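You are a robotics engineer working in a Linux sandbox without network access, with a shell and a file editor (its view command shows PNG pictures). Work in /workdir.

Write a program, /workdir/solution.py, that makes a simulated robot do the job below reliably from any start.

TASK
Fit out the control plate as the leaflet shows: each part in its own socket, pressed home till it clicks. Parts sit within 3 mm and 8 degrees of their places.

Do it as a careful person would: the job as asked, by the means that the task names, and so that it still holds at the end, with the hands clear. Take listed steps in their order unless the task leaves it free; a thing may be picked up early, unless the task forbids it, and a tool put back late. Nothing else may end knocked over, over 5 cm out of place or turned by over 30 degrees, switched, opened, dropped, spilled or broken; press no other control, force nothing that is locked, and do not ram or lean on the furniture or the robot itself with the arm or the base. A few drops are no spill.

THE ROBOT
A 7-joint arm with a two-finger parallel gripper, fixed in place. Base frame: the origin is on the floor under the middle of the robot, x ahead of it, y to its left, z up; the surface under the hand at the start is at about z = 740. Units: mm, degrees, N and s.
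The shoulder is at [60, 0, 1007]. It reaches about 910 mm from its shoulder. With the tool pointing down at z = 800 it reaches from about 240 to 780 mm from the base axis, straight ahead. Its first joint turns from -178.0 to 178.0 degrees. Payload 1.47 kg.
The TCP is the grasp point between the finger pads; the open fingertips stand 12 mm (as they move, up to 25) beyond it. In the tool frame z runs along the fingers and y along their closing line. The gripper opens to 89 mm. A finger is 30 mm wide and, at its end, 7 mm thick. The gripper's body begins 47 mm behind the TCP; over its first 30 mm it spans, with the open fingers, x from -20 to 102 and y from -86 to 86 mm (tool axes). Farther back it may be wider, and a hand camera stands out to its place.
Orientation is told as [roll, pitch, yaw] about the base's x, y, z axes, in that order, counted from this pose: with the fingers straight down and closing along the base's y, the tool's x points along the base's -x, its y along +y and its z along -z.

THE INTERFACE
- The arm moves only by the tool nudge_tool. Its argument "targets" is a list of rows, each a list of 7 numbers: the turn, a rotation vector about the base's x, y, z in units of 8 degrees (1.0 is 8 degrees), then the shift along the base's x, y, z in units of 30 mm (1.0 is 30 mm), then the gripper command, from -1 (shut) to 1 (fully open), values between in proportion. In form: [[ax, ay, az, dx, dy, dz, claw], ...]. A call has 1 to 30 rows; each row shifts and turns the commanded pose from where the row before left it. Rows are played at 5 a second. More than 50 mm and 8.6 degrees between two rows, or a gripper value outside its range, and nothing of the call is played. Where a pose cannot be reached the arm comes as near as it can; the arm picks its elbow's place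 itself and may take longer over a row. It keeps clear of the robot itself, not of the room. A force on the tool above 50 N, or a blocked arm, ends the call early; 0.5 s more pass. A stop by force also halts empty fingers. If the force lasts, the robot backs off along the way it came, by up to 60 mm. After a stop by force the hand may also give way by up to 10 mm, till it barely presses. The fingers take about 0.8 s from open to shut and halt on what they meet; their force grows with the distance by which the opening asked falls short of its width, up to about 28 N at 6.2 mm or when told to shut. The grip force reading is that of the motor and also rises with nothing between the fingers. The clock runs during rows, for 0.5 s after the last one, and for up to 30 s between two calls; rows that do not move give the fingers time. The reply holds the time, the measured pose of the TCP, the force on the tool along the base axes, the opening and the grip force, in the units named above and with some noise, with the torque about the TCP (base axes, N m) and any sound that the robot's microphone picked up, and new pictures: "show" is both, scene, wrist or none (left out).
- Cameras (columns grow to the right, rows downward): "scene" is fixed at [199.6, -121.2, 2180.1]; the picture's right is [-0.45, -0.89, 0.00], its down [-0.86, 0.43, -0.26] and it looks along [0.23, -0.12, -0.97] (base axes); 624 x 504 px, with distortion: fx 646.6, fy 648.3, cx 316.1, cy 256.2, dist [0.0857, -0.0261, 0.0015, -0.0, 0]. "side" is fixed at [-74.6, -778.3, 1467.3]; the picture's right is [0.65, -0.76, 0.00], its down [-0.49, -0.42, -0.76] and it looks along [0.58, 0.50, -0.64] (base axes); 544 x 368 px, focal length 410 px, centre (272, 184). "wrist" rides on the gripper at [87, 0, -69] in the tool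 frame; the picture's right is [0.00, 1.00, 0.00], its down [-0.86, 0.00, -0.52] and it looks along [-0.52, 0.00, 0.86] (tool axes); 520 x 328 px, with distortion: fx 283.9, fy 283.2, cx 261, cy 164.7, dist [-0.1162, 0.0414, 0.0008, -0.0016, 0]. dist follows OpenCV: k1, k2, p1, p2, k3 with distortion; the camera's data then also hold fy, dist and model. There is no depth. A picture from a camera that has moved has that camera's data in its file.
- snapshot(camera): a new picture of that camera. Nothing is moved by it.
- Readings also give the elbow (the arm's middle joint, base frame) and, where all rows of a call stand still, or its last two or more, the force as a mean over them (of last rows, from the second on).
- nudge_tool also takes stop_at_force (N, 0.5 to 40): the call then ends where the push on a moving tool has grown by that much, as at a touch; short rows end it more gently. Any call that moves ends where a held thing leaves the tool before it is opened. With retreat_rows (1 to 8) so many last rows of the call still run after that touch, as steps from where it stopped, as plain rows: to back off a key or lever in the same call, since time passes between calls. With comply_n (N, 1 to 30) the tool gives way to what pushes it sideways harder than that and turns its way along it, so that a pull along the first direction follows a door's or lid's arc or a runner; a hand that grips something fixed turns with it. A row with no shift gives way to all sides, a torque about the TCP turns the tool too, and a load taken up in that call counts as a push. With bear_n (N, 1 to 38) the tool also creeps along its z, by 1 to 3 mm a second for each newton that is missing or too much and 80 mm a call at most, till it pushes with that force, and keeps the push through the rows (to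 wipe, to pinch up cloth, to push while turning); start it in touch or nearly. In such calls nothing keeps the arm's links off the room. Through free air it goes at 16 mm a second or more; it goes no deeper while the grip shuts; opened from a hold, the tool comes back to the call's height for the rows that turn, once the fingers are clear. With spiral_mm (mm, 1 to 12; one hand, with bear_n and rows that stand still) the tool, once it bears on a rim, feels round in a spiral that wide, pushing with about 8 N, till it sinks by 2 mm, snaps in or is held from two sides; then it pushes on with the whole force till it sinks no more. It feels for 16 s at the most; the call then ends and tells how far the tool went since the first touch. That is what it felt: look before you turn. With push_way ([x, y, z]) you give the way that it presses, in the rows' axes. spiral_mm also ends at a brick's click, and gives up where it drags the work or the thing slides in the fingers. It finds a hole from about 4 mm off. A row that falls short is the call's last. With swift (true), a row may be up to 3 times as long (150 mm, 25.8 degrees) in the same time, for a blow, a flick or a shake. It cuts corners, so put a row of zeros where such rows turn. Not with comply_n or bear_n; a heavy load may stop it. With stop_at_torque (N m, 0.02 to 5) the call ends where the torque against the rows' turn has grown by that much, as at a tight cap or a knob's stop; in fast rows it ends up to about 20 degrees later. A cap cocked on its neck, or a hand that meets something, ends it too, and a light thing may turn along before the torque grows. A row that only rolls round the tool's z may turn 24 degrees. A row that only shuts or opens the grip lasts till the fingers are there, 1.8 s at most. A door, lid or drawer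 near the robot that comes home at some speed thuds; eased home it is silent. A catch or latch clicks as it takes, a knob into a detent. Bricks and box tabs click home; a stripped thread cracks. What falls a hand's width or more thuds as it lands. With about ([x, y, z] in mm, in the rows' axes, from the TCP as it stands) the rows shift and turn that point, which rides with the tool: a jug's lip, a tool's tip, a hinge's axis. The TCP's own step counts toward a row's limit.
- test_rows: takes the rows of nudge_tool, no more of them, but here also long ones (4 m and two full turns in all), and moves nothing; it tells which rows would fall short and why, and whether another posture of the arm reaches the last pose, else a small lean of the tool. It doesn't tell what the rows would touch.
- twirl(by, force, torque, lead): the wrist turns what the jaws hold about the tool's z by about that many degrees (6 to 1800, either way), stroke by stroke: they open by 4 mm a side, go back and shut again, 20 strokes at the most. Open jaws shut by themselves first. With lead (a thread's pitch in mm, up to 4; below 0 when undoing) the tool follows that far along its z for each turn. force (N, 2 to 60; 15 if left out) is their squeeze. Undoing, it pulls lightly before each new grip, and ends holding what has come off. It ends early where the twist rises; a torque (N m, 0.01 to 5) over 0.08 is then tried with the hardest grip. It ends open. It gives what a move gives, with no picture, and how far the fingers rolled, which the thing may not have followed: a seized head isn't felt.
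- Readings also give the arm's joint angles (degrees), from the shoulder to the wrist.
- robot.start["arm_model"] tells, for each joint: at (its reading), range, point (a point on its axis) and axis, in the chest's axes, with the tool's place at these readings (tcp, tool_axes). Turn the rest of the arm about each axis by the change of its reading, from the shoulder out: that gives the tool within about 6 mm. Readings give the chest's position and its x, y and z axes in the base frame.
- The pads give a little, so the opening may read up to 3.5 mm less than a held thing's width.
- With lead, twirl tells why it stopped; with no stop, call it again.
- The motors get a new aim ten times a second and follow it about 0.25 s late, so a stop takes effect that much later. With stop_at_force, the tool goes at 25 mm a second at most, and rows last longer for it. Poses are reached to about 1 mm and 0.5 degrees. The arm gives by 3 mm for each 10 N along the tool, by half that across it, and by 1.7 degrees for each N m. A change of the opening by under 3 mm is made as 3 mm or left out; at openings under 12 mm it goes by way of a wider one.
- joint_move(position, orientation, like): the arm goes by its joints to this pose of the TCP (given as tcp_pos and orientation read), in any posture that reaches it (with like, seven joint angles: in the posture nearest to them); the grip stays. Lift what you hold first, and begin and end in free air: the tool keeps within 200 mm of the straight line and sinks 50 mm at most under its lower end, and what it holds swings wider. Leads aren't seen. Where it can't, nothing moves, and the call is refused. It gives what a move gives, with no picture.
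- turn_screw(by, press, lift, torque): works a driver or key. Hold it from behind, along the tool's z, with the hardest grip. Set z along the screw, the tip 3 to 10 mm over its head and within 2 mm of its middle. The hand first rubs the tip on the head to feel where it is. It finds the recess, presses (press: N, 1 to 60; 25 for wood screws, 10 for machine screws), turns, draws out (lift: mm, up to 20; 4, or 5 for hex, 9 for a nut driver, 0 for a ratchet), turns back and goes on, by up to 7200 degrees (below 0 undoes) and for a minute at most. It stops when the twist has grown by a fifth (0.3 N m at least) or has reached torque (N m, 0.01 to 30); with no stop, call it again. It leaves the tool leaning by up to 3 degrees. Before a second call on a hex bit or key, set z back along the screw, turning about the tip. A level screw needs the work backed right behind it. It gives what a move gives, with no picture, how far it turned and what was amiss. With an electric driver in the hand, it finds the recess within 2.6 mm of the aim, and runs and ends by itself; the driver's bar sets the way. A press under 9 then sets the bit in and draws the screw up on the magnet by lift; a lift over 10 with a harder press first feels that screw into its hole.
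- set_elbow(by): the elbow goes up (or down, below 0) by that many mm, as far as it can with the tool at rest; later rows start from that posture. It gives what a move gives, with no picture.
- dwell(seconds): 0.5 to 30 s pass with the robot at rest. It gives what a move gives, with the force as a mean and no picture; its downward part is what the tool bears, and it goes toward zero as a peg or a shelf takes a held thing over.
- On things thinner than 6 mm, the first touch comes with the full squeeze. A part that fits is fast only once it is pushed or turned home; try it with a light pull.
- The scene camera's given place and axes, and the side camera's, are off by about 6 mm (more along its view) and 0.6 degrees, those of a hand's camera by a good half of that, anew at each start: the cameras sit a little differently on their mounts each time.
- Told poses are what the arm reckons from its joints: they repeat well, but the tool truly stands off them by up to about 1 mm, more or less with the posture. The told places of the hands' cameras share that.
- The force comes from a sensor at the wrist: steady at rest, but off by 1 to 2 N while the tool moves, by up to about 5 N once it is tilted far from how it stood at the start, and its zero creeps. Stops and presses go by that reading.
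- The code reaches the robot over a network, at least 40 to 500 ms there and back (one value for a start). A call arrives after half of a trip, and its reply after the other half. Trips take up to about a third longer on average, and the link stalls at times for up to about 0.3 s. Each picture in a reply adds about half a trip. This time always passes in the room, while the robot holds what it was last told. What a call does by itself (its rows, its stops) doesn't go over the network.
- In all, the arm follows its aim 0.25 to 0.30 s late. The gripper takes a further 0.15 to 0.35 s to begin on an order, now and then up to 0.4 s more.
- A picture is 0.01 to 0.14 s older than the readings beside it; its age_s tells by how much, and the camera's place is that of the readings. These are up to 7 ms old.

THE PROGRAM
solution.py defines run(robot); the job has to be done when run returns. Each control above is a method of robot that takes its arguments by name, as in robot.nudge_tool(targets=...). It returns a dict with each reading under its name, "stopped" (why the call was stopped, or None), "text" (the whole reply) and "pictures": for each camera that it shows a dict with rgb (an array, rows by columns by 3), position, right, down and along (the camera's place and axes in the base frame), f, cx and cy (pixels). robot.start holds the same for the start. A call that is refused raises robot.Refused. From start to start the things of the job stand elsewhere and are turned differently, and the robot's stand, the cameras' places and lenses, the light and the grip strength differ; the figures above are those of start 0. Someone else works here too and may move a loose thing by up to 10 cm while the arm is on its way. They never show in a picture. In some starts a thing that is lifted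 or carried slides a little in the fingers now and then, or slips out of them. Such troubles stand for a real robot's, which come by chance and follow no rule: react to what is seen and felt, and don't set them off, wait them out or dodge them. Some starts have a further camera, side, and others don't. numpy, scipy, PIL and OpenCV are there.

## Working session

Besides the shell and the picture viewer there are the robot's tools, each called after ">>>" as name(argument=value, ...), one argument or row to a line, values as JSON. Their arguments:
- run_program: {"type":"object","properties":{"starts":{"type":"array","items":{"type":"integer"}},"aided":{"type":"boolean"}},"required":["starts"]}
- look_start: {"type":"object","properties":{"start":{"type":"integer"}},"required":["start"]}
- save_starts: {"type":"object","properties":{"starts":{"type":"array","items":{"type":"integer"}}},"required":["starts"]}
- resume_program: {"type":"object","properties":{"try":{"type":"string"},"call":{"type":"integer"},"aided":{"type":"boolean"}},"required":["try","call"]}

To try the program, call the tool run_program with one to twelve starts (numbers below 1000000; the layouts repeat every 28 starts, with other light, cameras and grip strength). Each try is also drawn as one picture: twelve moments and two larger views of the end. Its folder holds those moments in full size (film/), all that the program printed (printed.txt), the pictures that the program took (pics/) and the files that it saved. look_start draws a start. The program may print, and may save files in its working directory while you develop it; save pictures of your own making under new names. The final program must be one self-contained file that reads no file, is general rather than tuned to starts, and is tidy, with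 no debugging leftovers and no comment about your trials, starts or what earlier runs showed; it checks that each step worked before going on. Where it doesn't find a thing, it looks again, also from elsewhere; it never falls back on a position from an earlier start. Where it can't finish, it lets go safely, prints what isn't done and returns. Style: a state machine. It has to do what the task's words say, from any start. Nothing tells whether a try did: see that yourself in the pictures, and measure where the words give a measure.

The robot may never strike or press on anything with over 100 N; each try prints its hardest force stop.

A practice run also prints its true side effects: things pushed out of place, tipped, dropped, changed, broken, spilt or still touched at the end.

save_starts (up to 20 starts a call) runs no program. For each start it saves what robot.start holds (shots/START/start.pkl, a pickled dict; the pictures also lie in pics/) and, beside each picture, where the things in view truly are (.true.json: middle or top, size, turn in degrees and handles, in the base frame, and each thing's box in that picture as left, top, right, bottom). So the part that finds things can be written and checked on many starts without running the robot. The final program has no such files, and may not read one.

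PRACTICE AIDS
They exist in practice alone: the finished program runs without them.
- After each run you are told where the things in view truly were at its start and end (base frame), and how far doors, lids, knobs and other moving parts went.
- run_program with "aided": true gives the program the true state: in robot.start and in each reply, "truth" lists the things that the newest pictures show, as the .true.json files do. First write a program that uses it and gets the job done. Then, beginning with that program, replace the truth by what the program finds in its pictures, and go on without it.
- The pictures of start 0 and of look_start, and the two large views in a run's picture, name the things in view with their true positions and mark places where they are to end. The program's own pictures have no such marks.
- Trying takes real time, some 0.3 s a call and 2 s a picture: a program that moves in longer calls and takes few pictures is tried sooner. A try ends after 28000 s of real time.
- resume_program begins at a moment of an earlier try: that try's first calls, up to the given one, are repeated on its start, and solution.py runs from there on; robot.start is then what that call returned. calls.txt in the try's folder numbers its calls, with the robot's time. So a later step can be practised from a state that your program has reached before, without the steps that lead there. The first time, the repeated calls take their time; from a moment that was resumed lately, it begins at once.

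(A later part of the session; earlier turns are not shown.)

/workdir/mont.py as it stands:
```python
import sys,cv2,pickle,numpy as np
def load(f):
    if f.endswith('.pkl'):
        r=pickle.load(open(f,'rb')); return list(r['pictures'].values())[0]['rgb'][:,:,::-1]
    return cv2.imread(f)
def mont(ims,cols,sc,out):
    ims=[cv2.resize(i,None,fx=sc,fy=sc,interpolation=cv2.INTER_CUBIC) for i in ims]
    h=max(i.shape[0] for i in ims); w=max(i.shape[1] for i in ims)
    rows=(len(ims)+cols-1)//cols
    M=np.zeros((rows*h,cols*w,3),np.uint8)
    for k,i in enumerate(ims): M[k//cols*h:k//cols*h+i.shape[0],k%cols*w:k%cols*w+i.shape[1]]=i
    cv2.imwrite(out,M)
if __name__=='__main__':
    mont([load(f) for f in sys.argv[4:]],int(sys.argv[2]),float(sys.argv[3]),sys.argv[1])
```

View /tmp/a.png

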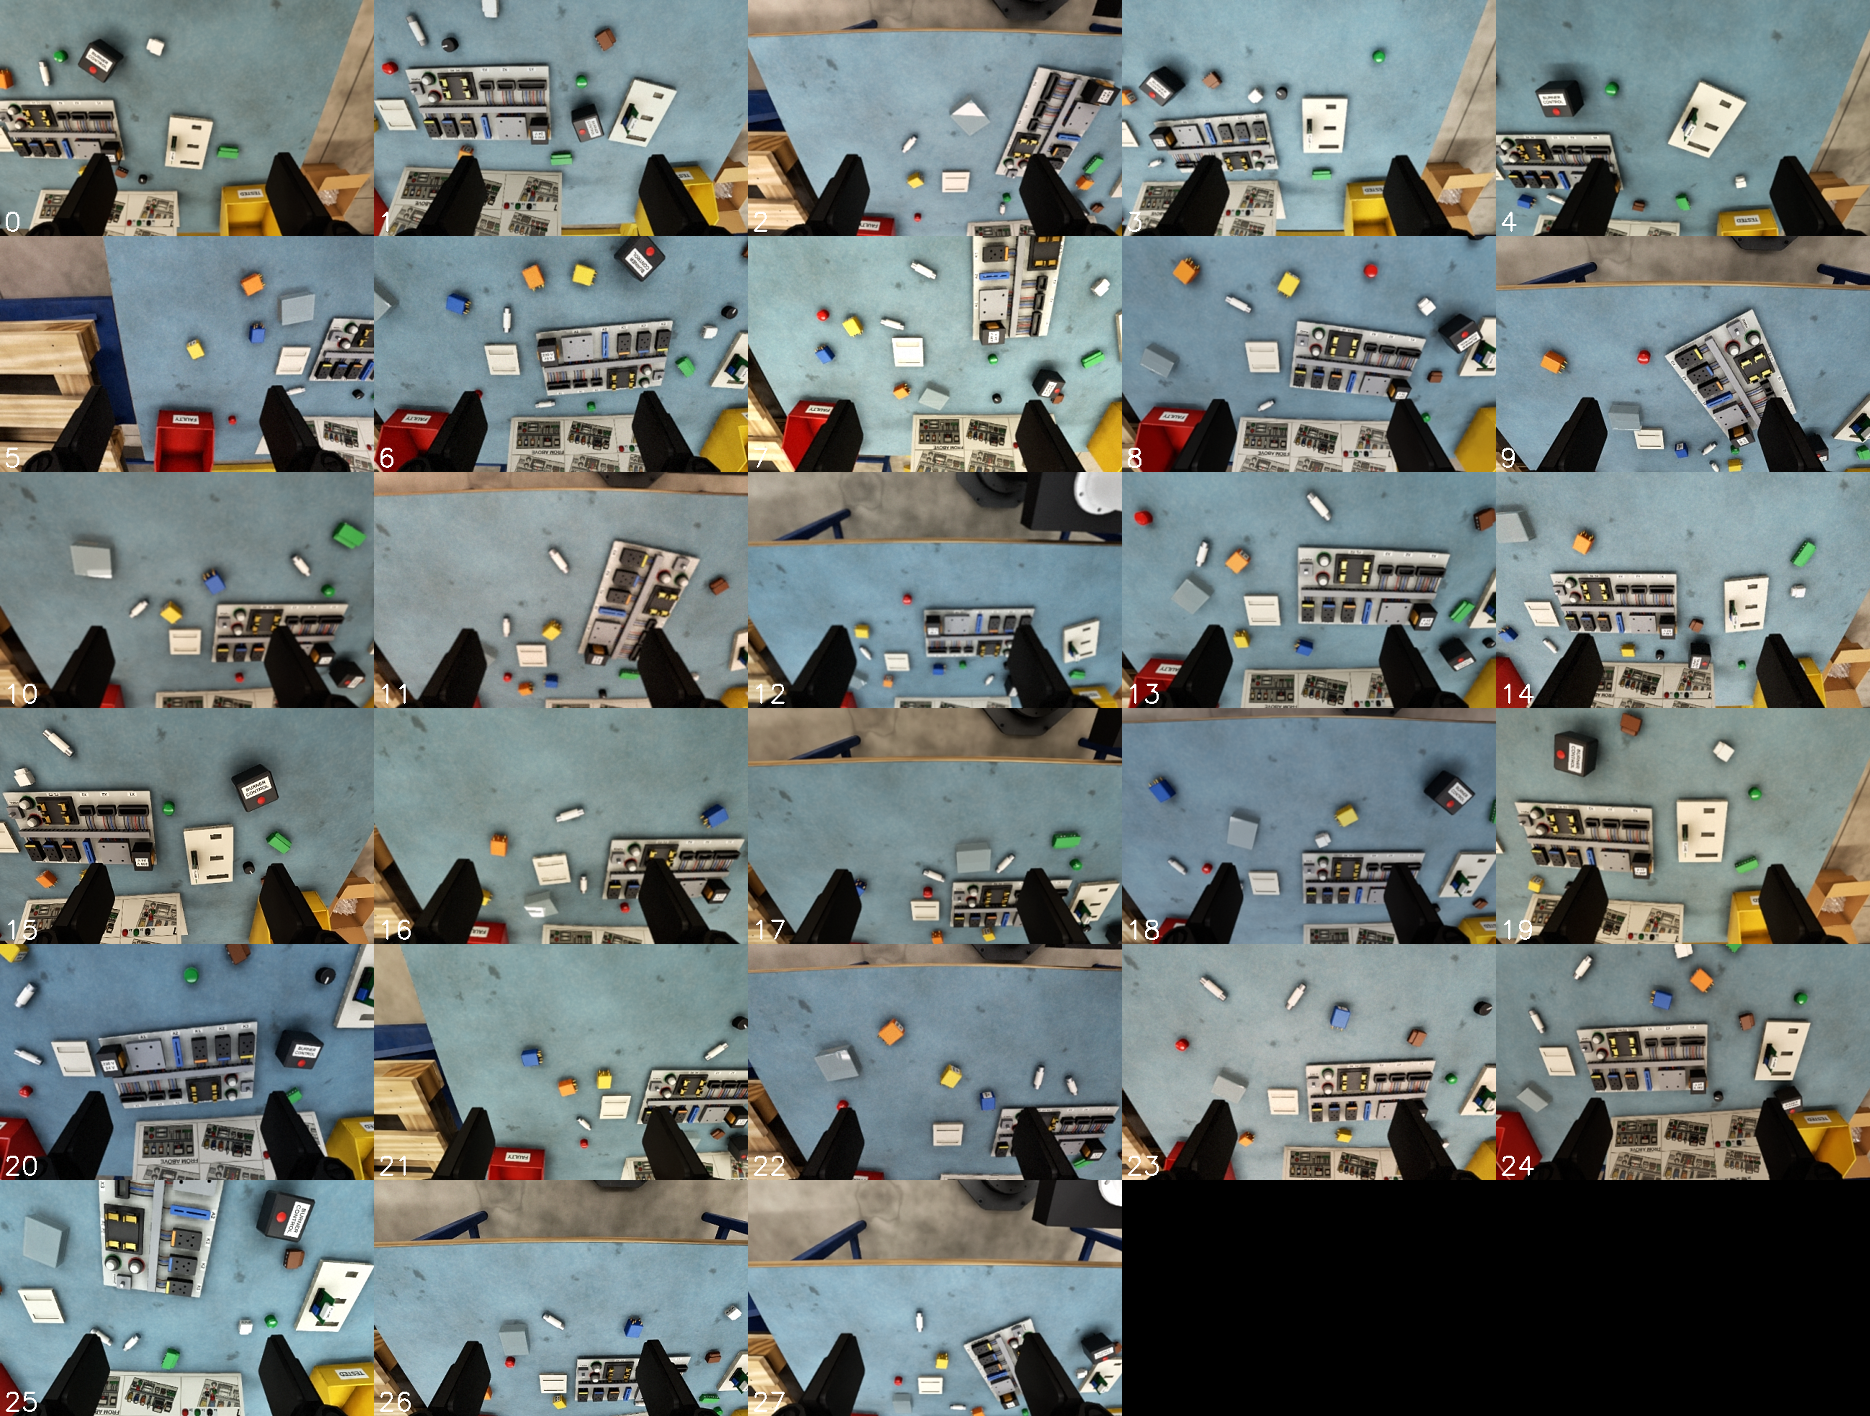

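```bash
cd /workdir; cat > src/a_geom.py <<'E'
import itertools
from dataclasses import dataclass

import cv2
import numpy as np
from scipy.spatial import ConvexHull
from scipy.spatial.transform import Rotation


# ------------------------------------------------------------------ poses

X, Y, Z = np.eye(3)
TOOL_DOWN = np.diag([-1.0, 1.0, -1.0])


def unit(v):
    v = np.asarray(v, float)
    return v / np.maximum(np.linalg.norm(v, axis=-1, keepdims=True), 1e-12)


def wrap(angle, period=360.0):
    return (angle + period / 2) % period - period / 2


def turn(axis, degrees):
    """The rotation matrix about a unit axis."""
    return cv2.Rodrigues(np.asarray(axis, float) * np.radians(degrees))[0]


def turn_vector(rotation):
    """A rotation matrix as a rotation vector in degrees."""
    return np.degrees(Rotation.from_matrix(rotation).as_rotvec())


def pose(position=(0, 0, 0), rotation=None):
    t = np.eye(4)
    t[:3, 3] = position
    if rotation is not None:
        t[:3, :3] = rotation
    return t


def flat_pose(x, y, z, yaw):
    return pose((x, y, z), turn(Z, yaw))


def inverse(t):
    return pose(-t[:3, :3].T @ t[:3, 3], t[:3, :3].T)


def apply(t, points):
    return np.asarray(points, float) @ t[:3, :3].T + t[:3, 3]


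def shifted(t, by):
    return pose(t[:3, 3] + by, t[:3, :3])


def heading(v):
    return np.degrees(np.arctan2(v[1], v[0]))


def direction(degrees):
    return np.array([np.cos(np.radians(degrees)), np.sin(np.radians(degrees)), 0.0])


def angle_between(a, b):
    return np.degrees(np.arccos(np.clip(unit(a) @ unit(b), -1, 1)))


def twist(v):
    """The pose for a small motion: a shift in mm, then a rotation vector in radians."""
    return pose(v[:3], cv2.Rodrigues(np.asarray(v[3:6], float))[0])


def gap(a, b):
    """How far two poses are apart, in mm and in degrees."""
    return np.linalg.norm(a[:3, 3] - b[:3, 3]), np.linalg.norm(turn_vector(a[:3, :3] @ b[:3, :3].T))


def hand_pose(position, facing, lean=0.0):
    """The tool pointing down with its camera side towards the heading `facing`;
    a positive lean lifts the camera side."""
    x = direction(facing)
    rotation = np.column_stack([x, np.cross(-Z, x), -Z])
    return pose(position, rotation @ turn(Y, lean))
E
cat > src/b_arm.py <<'E'
# ------------------------------------------------------------------ the arm

class Kinematics:
    """Forward and inverse kinematics from the arm model that the robot tells."""

    def __init__(self, start):
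        model = start["arm_model"]
        self.limits = np.array(model["range"], float)
        points = np.array(model["point"], float) + start["chest position"]
        axes = unit(model["axis"])
        tool = pose(np.array(model["tcp"]) + start["chest position"], np.array(model["tool_axes"]).T)
        tool[:3, :3] = Rotation.from_matrix(tool[:3, :3]).as_matrix()
        for j, at in enumerate(model["at"]):
            back = pose(points[j]) @ pose(rotation=turn(axes[j], -at)) @ pose(-points[j])
            points[j + 1:] = apply(back, points[j + 1:])
            axes[j + 1:] = axes[j + 1:] @ back[:3, :3].T
            tool = back @ tool
        self.points, self.axes, self.tool = points, axes, tool
        self.shoulder = points[0]

    def forward(self, joints):
        """The tool's pose, and a point on each joint's axis with that axis."""
        rotation, shift = np.eye(3), np.zeros(3)
        points, axes = np.empty((7, 3)), np.empty((7, 3))
        for j in range(7):
            points[j] = rotation @ self.points[j] + shift
            axes[j] = rotation @ self.axes[j]
            rotation = rotation @ turn(self.axes[j], joints[j])
            shift = points[j] - rotation @ self.points[j]
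        return pose(shift, rotation) @ self.tool, points, axes

    def solve(self, target, margin=4.0):
        """Joint angles for a pose with the elbow up, or None where it is out of reach."""
        ax, ay, az = target[:3, :3].T
        wrist = target[:3, 3] - az * np.linalg.norm(self.tool[2, 3] - self.points[5, 2])
        offset = np.linalg.norm(self.points[6, :2] - self.points[5, :2])
        upper, fore = self.points[3] - self.points[1], self.points[5] - self.points[3]
        a, b = np.hypot(upper[0], upper[2]), np.hypot(fore[0], fore[2])
        centre = wrist - self.shoulder
        across = np.array([-centre[1], centre[0], 0.0])
        sixth = unit(across - az * (across @ az))
        for _ in range(12):
            centre = wrist - self.shoulder + offset * np.cross(sixth, az)
            span = np.linalg.norm(centre)
            if not 150 < span < a + b + 60:
                return None
            reach = min(span, a + b - 1e-3)
            rise = np.arctan2(np.hypot(centre[0], centre[1]), centre[2])
            lift = np.arccos(np.clip((a * a + reach ** 2 - b * b) / (2 * a * reach), -1, 1))
            drop = np.arccos(np.clip((b * b + reach ** 2 - a * a) / (2 * b * reach), -1, 1))
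            q1 = heading(centre)
            q2 = np.degrees(rise - lift - np.arctan2(upper[0], upper[2]))
            pitch = np.degrees(rise + drop - np.arctan2(fore[0], fore[2]))
            frame = turn(Z, q1) @ turn(Y, pitch)
            new = unit(np.cross(frame[:, 2], az))
            new = new if new @ frame[:, 1] > 0 else -new
            settled = np.linalg.norm(new - sixth) < 2e-3
            sixth = unit(sixth + 0.7 * (new - sixth))
            if settled:
                break
        if span > a + b - margin or not settled:
            return None
        q5 = np.degrees(np.arctan2(-sixth @ frame[:, 0], sixth @ frame[:, 1]))
        q6 = np.degrees(np.arctan2(np.cross(frame[:, 2], az) @ sixth, frame[:, 2] @ az))
        q7 = np.degrees(np.arctan2(np.cross(sixth, -ay) @ az, -sixth @ ay))
        joints = np.array([q1, q2, 0.0, pitch - q2, q5, q6, q7])
        inside = (joints > self.limits[:, 0] + margin) & (joints < self.limits[:, 1] - margin)
        return joints if inside.all() else None
E
cat > build.py <<'E'
import sys,glob
mods=sorted(glob.glob('/workdir/src/[a-z]_*.py'))
if len(sys.argv)>1: mods=[m for m in mods if not m.endswith('z_main.py')]
txt='\n\n'.join(open(m).read().strip('\n')+'\n' for m in mods)
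open('/workdir/lib.py','w').write(txt)
if len(sys.argv)>1 and sys.argv[1]!='lib': txt+='\n\n'+open(sys.argv[1]).read()
if len(sys.argv)==1 or sys.argv[1]!='lib': open('/workdir/solution.py','w').write(txt)
E
python3 build.py lib; python3 - <<'E'
from lib import *
import pickle,time
np.set_printoptions(precision=1,suppress=True,linewidth=150)
d=pickle.load(open('shots/15/start.pkl','rb'));K=Kinematics(d)
for p,f,l in [((500,0,760),0,0),((500,-200,760),90,30),((400,100,760),0,65),((400,100,760),100,65),((300,0,760),0,-25),((880,100,760),0,45),((780,0,760),0,0),((550,0,760),170,-45),((300,0,950),0,0)]:
    T=hand_pose(p,f,l);t=time.time();q=K.solve(T);t=time.time()-t
    print(p,f,l,T[:3,2],q,None if q is None else gap(K.forward(q)[0],T),round(t*1e3,1))
E
```

```text
(500, 0, 760) 0 0 [ 0.  0. -1.] [  0.   16.7   0.  135.3  -0.   28.    0. ] (np.float64(0.051211708652128804), np.float64(0.008696680256843198)) 0.3
(500, -200, 760) 90 30 [ 0.   0.5 -0.9] [ -34.4   33.2    0.   108.3   28.5   59.9 -143.5] (np.float64(0.02480517908979023), np.float64(0.006076228456554128)) 0.5
(400, 100, 760) 0 65 [ 0.9  0.  -0.4] None None 0.3
(400, 100, 760) 100 65 [-0.2  0.9 -0.4] [ -14.8   29.7    0.   133.3   59.4   72.9 -163.9] (np.float64(0.023412596974178385), np.float64(0.0056082075737169616)) 0.4
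(300, 0, 760) 0 -25 [-0.4  0.  -0.9] [  0.    2.6   0.  153.5   0.   48.9   0. ] (np.float64(0.05788589001804947), np.float64(0.008017874765707396)) 0.1
(880, 100, 760) 0 45 [ 0.7  0.  -0.7] None None 0.8
(780, 0, 760) 0 0 [ 0.  0. -1.] [ 0.  72.2  0.  37.1  0.  70.7  0. ] (np.float64(0.052459709840943176), np.float64(0.009508006713377341)) 0.1
(550, 0, 760) 170 -45 [ 0.7 -0.1 -0.7] None None 0.4
(300, 0, 950) 0 0 [ 0.  0. -1.] [  0.  -48.5   0.  158.4   0.   70.    0. ] (np.float64(0.05376256558977404), np.float64(0.008667076041887338)) 0.1
```

```bash
cd /workdir; python3 - <<'E'
s=open('src/b_arm.py').read()
s=s[:s.index('    def solve(')]
s+='''    def solve(self, target, margin=4.0):
        """Joint angles for a pose with the elbow up, or None where it is out of reach."""
        ax, ay, az = target[:3, :3].T
        wrist = target[:3, 3] - self.shoulder - az * (self.tool[2, 3] - self.points[5, 2])
        offset = self.points[5, 0] - self.points[6, 0]
        upper, fore = self.points[3] - self.points[1], self.points[5] - self.points[3]
        a, b = np.hypot(upper[0], upper[2]), np.hypot(fore[0], fore[2])

        def posture(q7):
            c, s = np.cos(q7)[:, None], np.sin(q7)[:, None]
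            sixth = -(c * ay + s * ax)
            centre = wrist - offset * (c * ax - s * ay)
            span = np.linalg.norm(centre, axis=1)
            rise = np.arctan2(np.hypot(centre[:, 0], centre[:, 1]), centre[:, 2])
            lift = np.arccos(np.clip((a * a + span ** 2 - b * b) / (2 * a * span), -1, 1))
            drop = np.arccos(np.clip((b * b + span ** 2 - a * a) / (2 * b * span), -1, 1))
            q1 = np.arctan2(centre[:, 1], centre[:, 0])
            q2 = rise - lift - np.arctan2(upper[0], upper[2])
            pitch = rise + drop - np.arctan2(fore[0], fore[2])
            along = np.column_stack([np.sin(pitch) * np.cos(q1), np.sin(pitch) * np.sin(q1), np.cos(pitch)])
            return (along * sixth).sum(1), span, q1, q2, pitch, sixth, along

        grid = np.radians(np.arange(-180.0, 181.0, 3.0))
        miss = posture(grid)[0]
        k = np.flatnonzero(miss[:-1] * miss[1:] <= 0)
        q7 = grid[k] + (grid[k + 1] - grid[k]) * miss[k] / (miss[k] - miss[k + 1] + 1e-12)
        _, span, q1, q2, pitch, sixth, along = posture(q7)
        side = np.column_stack([-np.sin(q1), np.cos(q1), 0 * q1])
        q5 = np.arctan2((np.cross(side, sixth) * along).sum(1), (side * sixth).sum(1))
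        q6 = np.arctan2((np.cross(along, az) * sixth).sum(1), along @ az)
        joints = np.degrees(np.column_stack([q1, q2, 0 * q1, pitch - q2, q5, q6, q7]))
        good = ((joints > self.limits[:, 0] + margin) & (joints < self.limits[:, 1] - margin)).all(1)
        good &= (span < a + b - margin) & (np.abs(joints[:, 4]) < 100)
        if not good.any():
            return None
        return joints[good][np.argmin(np.abs(joints[good, 4]))]
'''
open('src/b_arm.py','w').write(s)
E
python3 build.py lib; python3 - <<'E'
from lib import *
import pickle,time
np.set_printoptions(precision=1,suppress=True,linewidth=150)
d=pickle.load(open('shots/15/start.pkl','rb'));K=Kinematics(d)
for p,f,l in [((500,0,760),0,0),((500,-200,760),90,30),((450,100,760),0,65),((500,100,760),0,65),((600,100,760),0,65),((400,100,760),100,65),((300,0,760),0,-25),((880,100,760),0,45),((887,170,760),12,45),((780,0,760),0,0),((550,0,760),170,-45),((300,0,950),0,0)]:
    T=hand_pose(p,f,l);t=time.time();q=K.solve(T);t=time.time()-t
    print(p,f,l,T[:3,2],q,None if q is None else np.round(gap(K.forward(q)[0],T),2),round(t*1e3,1))
# reach map: lean 65 and -25
for l in (65,45,-25,0):
  print('lean',l)
  for r in (260,300,350,400,450,500,550,600,700,750,800,850):
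    print(r,''.join('.' if K.solve(hand_pose((r,0,762),f,l)) is None else '#' for f in range(-180,180,10)))
import json,glob
out=[]
for s in range(28):
    for t in json.load(open(f'shots/{s}/pics/000_scene.true.json'))['things']:
        r=np.hypot(t['centre'][0]-60,t['centre'][1])
        if r>700: out.append((int(r),s,t['name'],t['centre'][:2],int(wrap(t['yaw']-heading(np.array(t['centre'])-[60,0,0]),180))))
for o in sorted(out)[::-1]: print(o)
E
```

```text
(500, 0, 760) 0 0 [ 0.  0. -1.] [  0.   16.7   0.  135.3  -0.   28.    0. ] [0.1 0. ] 0.4
(500, -200, 760) 90 30 [ 0.   0.5 -0.9] [ -34.4   33.2   -0.   108.2   28.5   59.9 -143.5] [0.1 0. ] 0.2
(450, 100, 760) 0 65 [ 0.9  0.  -0.4] None None 0.2
(500, 100, 760) 0 65 [ 0.9  0.  -0.4] [ 25.4  52.9   0.  149.9  22.9 -85.8   9.6] [0.1 0. ] 0.2
(600, 100, 760) 0 65 [ 0.9  0.  -0.4] [ 18.9  52.3   0.  134.5  18.  -71.5   2.3] [0.1 0. ] 0.2
(400, 100, 760) 100 65 [-0.2  0.9 -0.4] [ -14.8   29.7   -0.   133.3   59.4   72.9 -163.9] [0.1 0. ] 0.2
(300, 0, 760) 0 -25 [-0.4  0.  -0.9] [  0.    2.6   0.  153.5   0.   48.9   0. ] [0.1 0. ] 0.2
(880, 100, 760) 0 45 [ 0.7  0.  -0.7] [  5.   70.8   0.   59.4 -35.3   6.1  38.7] [0. 0.] 0.2
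(887, 170, 760) 12 45 [ 0.7  0.1 -0.7] [11.7 75.9  0.  51.5  1.6  7.5 -1.8] [0.1 0. ] 0.2
(780, 0, 760) 0 0 [ 0.  0. -1.] [ 0.  72.2  0.  37.1 -0.  70.7  0. ] [0.1 0. ] 0.2
(550, 0, 760) 170 -45 [ 0.7 -0.1 -0.7] None None 0.2
(300, 0, 950) 0 0 [ 0.  0. -1.] [  0.  -48.5   0.  158.4  -0.   70.    0. ] [0.1 0. ] 0.2
lean 65
260 ....................................
300 ......###.....###...###.....###.....
350 ....#######..###.....###..#######...
400 ...#############.....#############..
450 ..###############...###############.
500 ..################.################.
550 ....#############################...
600 ......#########################.....
700 .........###################........
750 ..........#################.........
800 ...........###.#######.###..........
850 .............##.#####.##............
lean 45
260 .....#######.............#######....
300 ....###########.......###########...
350 ...#############.....#############..
400 ...###############################..
450 ...###############################..
500 ..#################################.
550 ..#################################.
600 ...###############################..
700 ........#####################.......
750 .........###################........
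800 ...........###############..........
850 .............###########............
lean -25
260 .........###################........
300 ....#############################...
350 ....#############################...
400 ...###############################..
450 ..#################################.
500 .###################################
550 ####################################
600 ####################################
700 .#############.........#############
750 .##########...............##########
800 .#######.....................#######
850 .####...........................####
lean 0
260 ....................................
300 .###################################
350 .###################################
400 .###################################
450 .###################################
500 .###################################
550 .###################################
600 .###################################
700 .###################################
750 .###################################
800 ....................................
850 ....................................
(852, 8, 'fuse cover', [565.0, -687.0], -74)
(844, 26, 'timer knob', [887.0, 169.0], -5)
(836, 15, 'fuse cover', [711.0, -526.0], 63)
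(828, 12, 'fuse cover', [639.0, -593.0], -87)
(826, 2, 'red lamp lens', [717.0, -502.0], 5)
(815, 24, 'fuse cover', [668.0, -543.0], 75)
(807, 23, 'orange relay', [690.0, -505.0], -7)
(806, 19, 'fuse cover', [636.0, -564.0], -78)
(802, 27, 'timer knob', [839.0, 192.0], -47)
(799, 0, 'red lamp lens', [557.0, -626.0], 77)
(798, 26, 'green lamp lens', [824.0, 231.0], 14)
(796, 18, 'orange relay', [656.0, -528.0], -26)
(796, 4, 'fuse cover', [724.0, -439.0], -9)
(795, 19, 'ceramic fuse', [713.0, -454.0], -74)
(794, 26, 'orange relay', [692.0, -482.0], 39)
(793, 24, 'red lamp lens', [745.0, -401.0], 27)
(793, 16, 'yellow relay', [667.0, -511.0], -75)
(789, 8, 'ceramic fuse', [706.0, -454.0], -19)
(785, 5, 'brown terminal plug', [591.0, 579.0], -36)
(767, 27, 'fuse cover', [694.0, -432.0], 36)
(767, 12, 'orange relay', [655.0, -485.0], 26)
(759, 14, 'green lamp lens', [742.0, 335.0], 14)
(759, 11, 'orange relay', [692.0, -421.0], -33)
(752, 25, 'red lamp lens', [707.0, -384.0], -79)
(750, 18, 'ceramic fuse', [506.0, -603.0], 85)
(748, 11, 'red lamp lens', [644.0, -468.0], 52)
(745, 21, 'white terminal plug', [656.0, 448.0], -13)
(744, 7, 'brown terminal plug', [757.0, 263.0], -22)
(742, 15, 'orange relay', [729.0, -321.0], 51)
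(741, 19, 'yellow relay', [752.0, -267.0], -8)
(741, 17, 'orange relay', [675.0, -415.0], 46)
(737, 6, 'flame card', [615.0, 486.0], 42)
(734, 26, 'yellow relay', [740.0, -278.0], 49)
(734, 0, 'ceramic fuse', [523.0, -570.0], -69)
(733, 16, 'fuse cover', [691.0, -374.0], -38)
(731, 25, 'yellow relay', [490.0, -592.0], -54)
(729, 9, 'ceramic fuse', [737.0, -272.0], 46)
(729, 4, 'blue relay', [732.0, -283.0], 88)
(729, 3, 'red lamp lens', [695.0, -359.0], -26)
(728, 3, 'fuse cover', [640.0, -441.0], 14)
(727, 15, 'ceramic fuse', [412.0, -637.0], 0)
(723, 17, 'blue relay', [470.0, -596.0], 20)
(721, 27, 'orange relay', [755.0, -192.0], -46)
(721, 13, 'timer knob', [713.0, 307.0], 48)
(721, 1, 'fuse cover', [530.0, -547.0], -47)
(718, 19, 'timer knob', [757.0, -174.0], 18)
(715, 26, 'green terminal plug', [755.0, 170.0], 69)
(715, 11, 'fuse cover', [550.0, -522.0], -85)
(715, 3, 'green terminal plug', [739.0, 225.0], 74)
(713, 24, 'yellow relay', [392.0, -631.0], -16)
(712, 27, 'ceramic fuse', [724.0, -258.0], -73)
(711, 5, 'red lamp lens', [761.0, -119.0], 42)
(709, 6, 'green lamp lens', [751.0, 162.0], -39)
(707, 27, 'green lamp lens', [767.0, -24.0], -63)
(707, 9, 'fuse cradle', [610.0, -445.0], -51)
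(705, 13, 'green lamp lens', [632.0, 413.0], -63)
(704, 26, 'ceramic fuse', [764.0, -35.0], 83)
(704, 12, 'ceramic fuse', [519.0, -534.0], 71)
(703, 15, 'brown terminal plug', [732.0, 207.0], 3)
```

```bash
cd /workdir; cat > x_common.py <<'E'
import pickle
class Dev:
    def __init__(s,robot):
        s.robot=robot; s.K=Kinematics(robot.start); s.take(robot.start); s.claw=1.0; s.n=0; s.log=[]
    def take(s,r):
        s.r=r; s.T=pose(r['tcp_pos'],Rotation.from_euler('xyz',r['orientation'],degrees=True).as_matrix()@TOOL_DOWN); s.q=np.array(r['joint angles']); return r
    def jm(s,T,q=None):
        q=s.K.solve(T) if q is None else q
        if q is None: print('no ik',T[:3,3]); return None
        try: r=s.take(s.robot.joint_move(position=T[:3,3].tolist(),orientation=Rotation.from_matrix(T[:3,:3]@TOOL_DOWN).as_euler('xyz',degrees=True).tolist(),like=list(map(float,q))))
        except s.robot.Refused as e: print('refused',e); return None
        print('jm t',r['time_s'],np.round(gap(s.T,T),1),np.round(s.q-q,1),r['stopped']); return r
    def go(s,T,claw=None,mm=40,deg=8,tail=1,**kw):
        if claw is not None: s.claw=claw
        rv=turn_vector(T[:3,:3]@s.T[:3,:3].T); d=T[:3,3]-s.T[:3,3]
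        n=int(max(1,np.ceil(np.linalg.norm(d)/mm),np.ceil(np.linalg.norm(rv)/deg)))
        rows=[[*(rv/n/8),*(d/n/30),s.claw]]*n+[[0]*6+[s.claw]]*tail
        rows=[[float(v) for v in r] for r in rows]
        for k in range(0,len(rows),30):
            r=s.take(s.robot.nudge_tool(targets=rows[k:k+30],**kw))
            if r['stopped']: break
        return r
    def snap(s,tag,cam='wrist'):
        r=s.robot.snapshot(camera=cam); p=dict(r['pictures'][cam]); p.update(tool=s.T,q=s.q,tag=tag,opening=s.r['opening'],truth=r.get('truth'))
        pickle.dump(p,open(f'v{s.n:03d}_{tag}.pkl','wb')); s.n+=1
def look_pose(P,dist,facing,lean,v=-8):
    T=hand_pose((0,0,0),facing,lean); a=np.radians(31.3+v)
    ray=np.array([-np.sin(a),0,np.cos(a)])
    T[:3,3]=np.array(P)-T[:3,:3]@(np.array([87,0,-69])+ray*dist); return T
E
cat > x1.py <<'E'
def run(robot):
    d=Dev(robot)
    print(d.jm(hand_pose((450,0,1000),0))['text'])
    side=robot.start['pictures']['side']; print(side['position'],side['along'])
    for cam,dist in (('side',430),):
        c=robot.start['pictures'][cam]; P=c['position']+c['along']*dist-[0,0,90]
        az=heading(c['along'])
        print('P',P,az)
        for f in (0,90,180,270):
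          for claw in (1,-0.4):
            T=hand_pose(P,az+f)
            if claw==1 and d.jm(T) is None: break
            d.go(T,claw,tail=6); d.snap(f'g{f}',cam)
    d.jm(hand_pose((450,0,1000),0))
    for claw in (1,.5,0,-.4,-.6,-.8,-1):
        r=d.go(d.T,claw,tail=6); print(claw,r['opening'],r['grasp_force'],r['tcp_pos']); d.snap('f')
E
cat x_common.py x1.py > /tmp/x.py; python3 build.py /tmp/x.py
```

```text
(no output)
```

>>> run_program(
  starts=[15],
  aided=true,
)

```text
start 15: the program ran to its end; ended at 24 s after 16 calls; force stops 0; side effects: none; picture: runs/005_start15/film.png
truly, at the start (base frame, mm): control plate middle [590.0, -190.0, 762.0], turned -90.0 degrees; control box middle [489.0, 125.0, 767.0], turned 118.0 degrees; orange relay middle [729.0, -321.0, 751.0], turned 26.0 degrees; blue relay middle [429.0, -343.0, 751.0], turned 152.0 degrees; yellow relay middle [717.0, -214.0, 751.0], turned -107.0 degrees; flame card middle [659.0, 32.0, 770.0], turned -83.0 degrees; green terminal plug middle [616.0, 207.0, 748.0], turned 54.0 degrees; brown terminal plug middle [732.0, 207.0, 748.0], turned -159.0 degrees; white terminal plug middle [476.0, -275.0, 748.0], turned 101.0 degrees; ceramic fuse middle [421.0, -192.0, 747.0], turned -137.0 degrees; ceramic fuse middle [412.0, -637.0, 747.0], turned -62.0 degrees; fuse cover middle [711.0, -526.0, 753.0], turned 25.0 degrees; red lamp lens middle [515.0, -393.0, 749.0], turned 11.0 degrees; green lamp lens middle [539.0, -18.0, 749.0], turned 64.0 degrees; timer knob middle [685.0, 153.0, 749.0], turned -51.0 degrees; plug block middle [655.0, 65.0, 746.0], turned -83.0 degrees
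truly, at the end (base frame, mm): control plate middle [590.0, -190.0, 762.0], turned -90.0 degrees; control box middle [489.0, 125.0, 767.0], turned 118.0 degrees; orange relay middle [729.0, -321.0, 751.0], turned 26.0 degrees; blue relay middle [429.0, -343.0, 751.0], turned 152.0 degrees; yellow relay middle [717.0, -214.0, 751.0], turned -107.0 degrees; flame card middle [659.0, 32.0, 770.0], turned -83.0 degrees; green terminal plug middle [616.0, 207.0, 748.0], turned 54.0 degrees; brown terminal plug middle [732.0, 207.0, 748.0], turned -159.0 degrees; white terminal plug middle [476.0, -275.0, 748.0], turned 101.0 degrees; ceramic fuse middle [421.0, -192.0, 747.0], turned -137.0 degrees; ceramic fuse middle [412.0, -637.0, 747.0], turned -62.0 degrees; fuse cover middle [711.0, -526.0, 753.0], turned 25.0 degrees; red lamp lens middle [515.0, -393.0, 749.0], turned 11.0 degrees; green lamp lens middle [539.0, -18.0, 749.0], turned 64.0 degrees; timer knob middle [685.0, 153.0, 749.0], turned -51.0 degrees; plug block middle [655.0, 65.0, 746.0], turned -83.0 degrees
jm t 3.6 [0.7 0.3] [ 0.7  0.2 -0.7 -0.1 -0.1  0.2 -0.2] None
time_s: 3.6
tcp_pos: [450.1, -0.3, 999.4]
orientation: [-0.1, -0.2, -179.8]
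ft_force: [-0.1, -0.1, -0.1]
wrist_torque: [0.01, -0.01, 0.0]
opening: 88.8
grasp_force: 0.1
joint angles: [0.7, -16.3, -0.7, 128.3, -0.1, 68.2, -0.2]
elbow: [28.0, -1.1, 1303.1]
chest position: [0.1, -0.1, 1007.2]
chest axes: [[1.0, 0.0, 0.0], [0.0, 1.0, 0.0], [0.0, 0.0, 1.0]]
[  175.5 -1001.9  1419.5] [ 0.3014  0.7302 -0.6132]
P [ 305.102 -687.914 1065.824] 67.57094546105944
no ik [ 305.102 -687.914 1065.824]
no ik [ 305.102 -687.914 1065.824]
no ik [ 305.102 -687.914 1065.824]
no ik [ 305.102 -687.914 1065.824]
jm t 4.5 [0.7 0.3] [ 0.7  0.2 -0.7 -0.1 -0.1  0.2 -0.1] None
1 88.8 0.1 [450.0, -0.3, 999.4]
0.5 67.0 0.0 [450.0, -0.3, 999.4]
0 44.8 0.0 [450.0, -0.3, 999.4]
-0.4 26.6 0.0 [450.0, -0.3, 999.4]
-0.6 18.1 0.0 [450.0, -0.3, 999.4]
-0.8 10.0 0.1 [450.0, -0.3, 999.4]
-1 0.0 19.6 [450.0, -0.3, 999.4]
```

```bash
cd /workdir; python3 - <<'E'
from lib import *
import pickle
for s in range(28):
    d=pickle.load(open(f'shots/{s}/start.pkl','rb'));K=Kinematics(d)
    o=[]
    for cam in ('side','scene'):
        c=d['pictures'].get(cam)
        if c is None: continue
        for dist in range(300,900,30):
            P=c['position']+c['along']*dist-[0,0,90]; az=heading(c['along'])
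            if P[2]>980 and sum(K.solve(hand_pose(P,az+f)) is not None for f in (0,90,180,270))>=3: o.append((cam,dist,round(dist/c['f'],2),int(np.degrees(np.arcsin(c['along'][2]))),P.round().tolist()));break
    print(s,o)
E
```

```text
0 [('side', 390, 0.95, -40, [152.0, -584.0, 1126.0]), ('scene', 810, 1.25, -74, [389.0, -216.0, 1308.0])]
1 [('side', 450, 0.89, -40, [239.0, 410.0, 1280.0]), ('scene', 420, 1.05, -73, [346.0, -366.0, 1261.0])]
2 [('side', 450, 0.98, -42, [334.0, -567.0, 1057.0]), ('scene', 450, 0.73, -70, [363.0, -294.0, 1287.0])]
3 [('side', 720, 1.51, -45, [311.0, -513.0, 1168.0]), ('scene', 390, 0.81, -76, [350.0, -123.0, 1355.0])]
4 [('side', 750, 1.5, -48, [222.0, -485.0, 1212.0]), ('scene', 450, 0.93, -75, [360.0, -226.0, 1323.0])]
5 [('side', 420, 0.86, -34, [235.0, 598.0, 1057.0]), ('scene', 390, 0.71, -69, [231.0, 260.0, 1335.0])]
6 [('side', 300, 0.69, -42, [204.0, 504.0, 1136.0]), ('scene', 870, 1.29, -84, [577.0, 74.0, 1204.0])]
7 [('side', 300, 0.59, -53, [294.0, 315.0, 1278.0]), ('scene', 690, 1.03, -75, [372.0, -47.0, 1347.0])]
8 [('side', 300, 0.72, -38, [353.0, 333.0, 1111.0]), ('scene', 450, 0.94, -83, [308.0, -263.0, 1330.0])]
9 [('scene', 420, 0.77, -71, [400.0, -115.0, 1318.0])]
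10 [('side', 300, 0.59, -34, [226.0, 341.0, 1126.0]), ('scene', 390, 0.63, -67, [342.0, -14.0, 1366.0])]
11 [('side', 450, 0.89, -48, [104.0, 286.0, 1358.0]), ('scene', 330, 0.65, -78, [333.0, -94.0, 1358.0])]
12 [('side', 300, 0.59, -33, [201.0, 266.0, 1149.0]), ('scene', 390, 0.75, -70, [383.0, -21.0, 1335.0])]
13 [('side', 450, 1.24, -61, [467.0, -347.0, 1183.0]), ('scene', 780, 1.16, -73, [413.0, 1.0, 1324.0])]
14 [('side', 690, 1.36, -47, [259.0, -485.0, 1219.0]), ('scene', 750, 1.16, -74, [257.0, 113.0, 1361.0])]
15 [('side', 540, 1.43, -37, [338.0, -608.0, 998.0]), ('scene', 570, 1.35, -68, [424.0, -385.0, 1206.0])]
16 [('side', 660, 1.31, -44, [316.0, 437.0, 1212.0]), ('scene', 420, 0.98, -76, [335.0, 95.0, 1348.0])]
17 [('side', 480, 1.11, -57, [313.0, -524.0, 1132.0]), ('scene', 420, 0.82, -80, [373.0, -172.0, 1328.0])]
18 [('side', 300, 0.64, -43, [126.0, 267.0, 1256.0]), ('scene', 480, 0.91, -80, [342.0, -227.0, 1332.0])]
19 [('side', 360, 0.79, -36, [194.0, -556.0, 1149.0]), ('scene', 750, 1.12, -71, [373.0, 47.0, 1343.0])]
20 [('side', 300, 0.73, -35, [263.0, -568.0, 1098.0]), ('scene', 720, 1.1, -77, [287.0, -94.0, 1376.0])]
21 [('side', 720, 1.42, -40, [274.0, 476.0, 1197.0]), ('scene', 420, 0.72, -67, [317.0, 169.0, 1348.0])]
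22 [('side', 300, 0.7, -53, [187.0, 320.0, 1290.0]), ('scene', 450, 0.96, -73, [354.0, -275.0, 1287.0])]
23 [('side', 300, 0.73, -41, [305.0, 356.0, 1138.0]), ('scene', 750, 1.23, -71, [240.0, -375.0, 1295.0])]
24 [('side', 300, 0.6, -35, [259.0, 317.0, 1137.0]), ('scene', 840, 1.25, -69, [282.0, -377.0, 1267.0])]
25 [('side', 480, 1.1, -52, [348.0, -565.0, 1079.0]), ('scene', 390, 0.76, -81, [333.0, -213.0, 1329.0])]
26 [('side', 300, 0.68, -44, [265.0, 369.0, 1212.0]), ('scene', 420, 0.77, -78, [420.0, -100.0, 1329.0])]
27 [('side', 300, 0.63, -48, [197.0, 246.0, 1296.0]), ('scene', 780, 1.16, -73, [331.0, -137.0, 1345.0])]
```

```bash
cd /workdir; cat > x1.py <<'E'
def run(robot):
    d=Dev(robot)
    d.jm(hand_pose((450,0,1050),0))
    c=robot.start['pictures']['side']
    for dist,up in ((420,110),):
        P=c['position']+c['along']*dist+c['down']*up
        for f in (0,90,180,270):
          R=np.column_stack([c['right'],np.cross(c['down'],c['right']),c['down']])@turn(Z,f)
          T=pose(P,Rotation.from_matrix(R).as_matrix())
          d.jm(hand_pose((400,150,1150),0))
          if d.jm(T) is None: continue
          for claw in (1,-0.4):
            d.go(T,claw,tail=6); d.snap(f'g{f}','side')
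    d.jm(hand_pose((450,0,1000),0))
    for claw in (1,.5,0,-.4,-.6,-.8,-1):
        r=d.go(d.T,claw,tail=6); print(claw,r['opening'],r['grasp_force'],r['tcp_pos']); d.snap('f')
E
cat x_common.py x1.py > /tmp/x.py; python3 build.py /tmp/x.py
```

```text
(no output)
```

>>> run_program(
  starts=[24],
)

```text
start 24: the program ran to its end; ended at 54 s after 35 calls; force stops 0; side effects: none; picture: runs/006_start24/film.png
truly, at the start (base frame, mm): control plate middle [559.0, -233.0, 762.0], turned -88.0 degrees; control box middle [660.0, 117.0, 767.0], turned 110.0 degrees; orange relay middle [382.0, -110.0, 751.0], turned 52.0 degrees; blue relay middle [416.0, -190.0, 751.0], turned -105.0 degrees; yellow relay middle [392.0, -631.0, 751.0], turned -79.0 degrees; flame card middle [535.0, 42.0, 770.0], turned -90.0 degrees; green terminal plug middle [305.0, -66.0, 748.0], turned 49.0 degrees; brown terminal plug middle [462.0, -14.0, 748.0], turned 19.0 degrees; white terminal plug middle [328.0, -145.0, 748.0], turned 12.0 degrees; ceramic fuse middle [355.0, -333.0, 747.0], turned 134.0 degrees; ceramic fuse middle [459.0, -460.0, 747.0], turned -170.0 degrees; fuse cover middle [668.0, -543.0, 753.0], turned 34.0 degrees; red lamp lens middle [745.0, -401.0, 749.0], turned 177.0 degrees; green lamp lens middle [411.0, 89.0, 749.0], turned 66.0 degrees; timer knob middle [662.0, -57.0, 749.0], turned 164.0 degrees; plug block middle [535.0, 75.0, 746.0], turned -90.0 degrees
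truly, at the end (base frame, mm): control plate middle [559.0, -233.0, 762.0], turned -88.0 degrees; control box middle [660.0, 117.0, 767.0], turned 110.0 degrees; orange relay middle [382.0, -110.0, 751.0], turned 52.0 degrees; blue relay middle [416.0, -190.0, 751.0], turned -105.0 degrees; yellow relay middle [392.0, -631.0, 751.0], turned -79.0 degrees; flame card middle [535.0, 42.0, 770.0], turned -90.0 degrees; green terminal plug middle [305.0, -66.0, 748.0], turned 49.0 degrees; brown terminal plug middle [462.0, -14.0, 748.0], turned 19.0 degrees; white terminal plug middle [328.0, -145.0, 748.0], turned 12.0 degrees; ceramic fuse middle [355.0, -333.0, 747.0], turned 134.0 degrees; ceramic fuse middle [459.0, -460.0, 747.0], turned -170.0 degrees; fuse cover middle [668.0, -543.0, 753.0], turned 34.0 degrees; red lamp lens middle [745.0, -401.0, 749.0], turned 177.0 degrees; green lamp lens middle [411.0, 89.0, 749.0], turned 66.0 degrees; timer knob middle [662.0, -57.0, 749.0], turned 164.0 degrees; plug block middle [535.0, 75.0, 746.0], turned -90.0 degrees
jm t 3.8 [0.5 0.2] [ 2.6 -0.  -2.1 -0.1 -0.9  0.2  0.9] None
jm t 5.3 [0.6 0.3] [-0.8  0.   0.8 -0.1  0.   0.1  0.1] None
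no ik [ 270.91   285.941 1067.487]
jm t 6.2 [0.4 0.3] [-0.9  0.   0.8 -0.1  0.1  0.1  0. ] None
jm t 9.2 [0.5 0. ] [ 0.8  0.  -0.6  0.1 -0.2 -0.4  0.3] None
jm t 16.9 [0.7 0.2] [-1.6 -0.3  1.3  0.2  0.3 -0.2 -0.3] None
jm t 18.5 [0.5 0.2] [ 0.2 -0.2  0.   0.1 -0.1 -0.2  0.2] None
jm t 24.7 [0.7 0.2] [-1.2 -0.2  0.9  0.1  0.3 -0.2 -0.3] None
jm t 26.9 [0.4 0.2] [-0.1 -0.1  0.2 -0.1 -0.   0.   0.2] None
jm t 34.1 [0.7 0.3] [ 0.9 -0.2 -0.9  0.1 -0.2 -0.2  0.3] None
1 88.5 0.1 [450.3, -0.2, 1000.2]
0.5 66.4 0.0 [450.3, -0.2, 1000.2]
0 44.5 0.0 [450.3, -0.2, 1000.2]
-0.4 26.3 0.0 [450.3, -0.2, 1000.2]
-0.6 17.6 0.0 [450.3, -0.2, 1000.2]
-0.8 9.2 0.0 [450.3, -0.2, 1000.2]
-1 0.0 21.7 [450.3, -0.2, 1000.2]
```

```bash
cd /workdir
python3 - <<'E'
from lib import *
import pickle,glob
from mont import mont
ims=[]
for f in sorted(glob.glob('runs/006_start24/v*_g*.pkl')):
    p=pickle.load(open(f,'rb')); im=cv2.resize(p['rgb'][:,:,::-1],None,fx=2,fy=2,interpolation=cv2.INTER_CUBIC)
    def pr(P):
        d=apply(p['tool'],P)-p['position']; z=d@p['along']; return ((np.stack([d@p['right']/z*p['f']+p['cx'],d@p['down']/z*p['f']+p['cy']],-1)+.5)*2-.5)
    ax=1 if ('g180' in f or 'g0' in f) else 0
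    for a in range(-120,121,20):
        for z in range(-200,21,20):
            P=[0,0,z];P[1-ax]=a; u=pr([P])[0]
            cv2.circle(im,tuple(u.round().astype(int)),3 if a==0 or z==0 else 2,(0,0,255) if a%100==0 and z%100==0 else (255,128,0),-1)
    ims.append(im[:,150:950])
mont([ims[i] for i in (0,1,2,5)],2,1.0,'/tmp/a.png')
E
```

```text
(no output)
```

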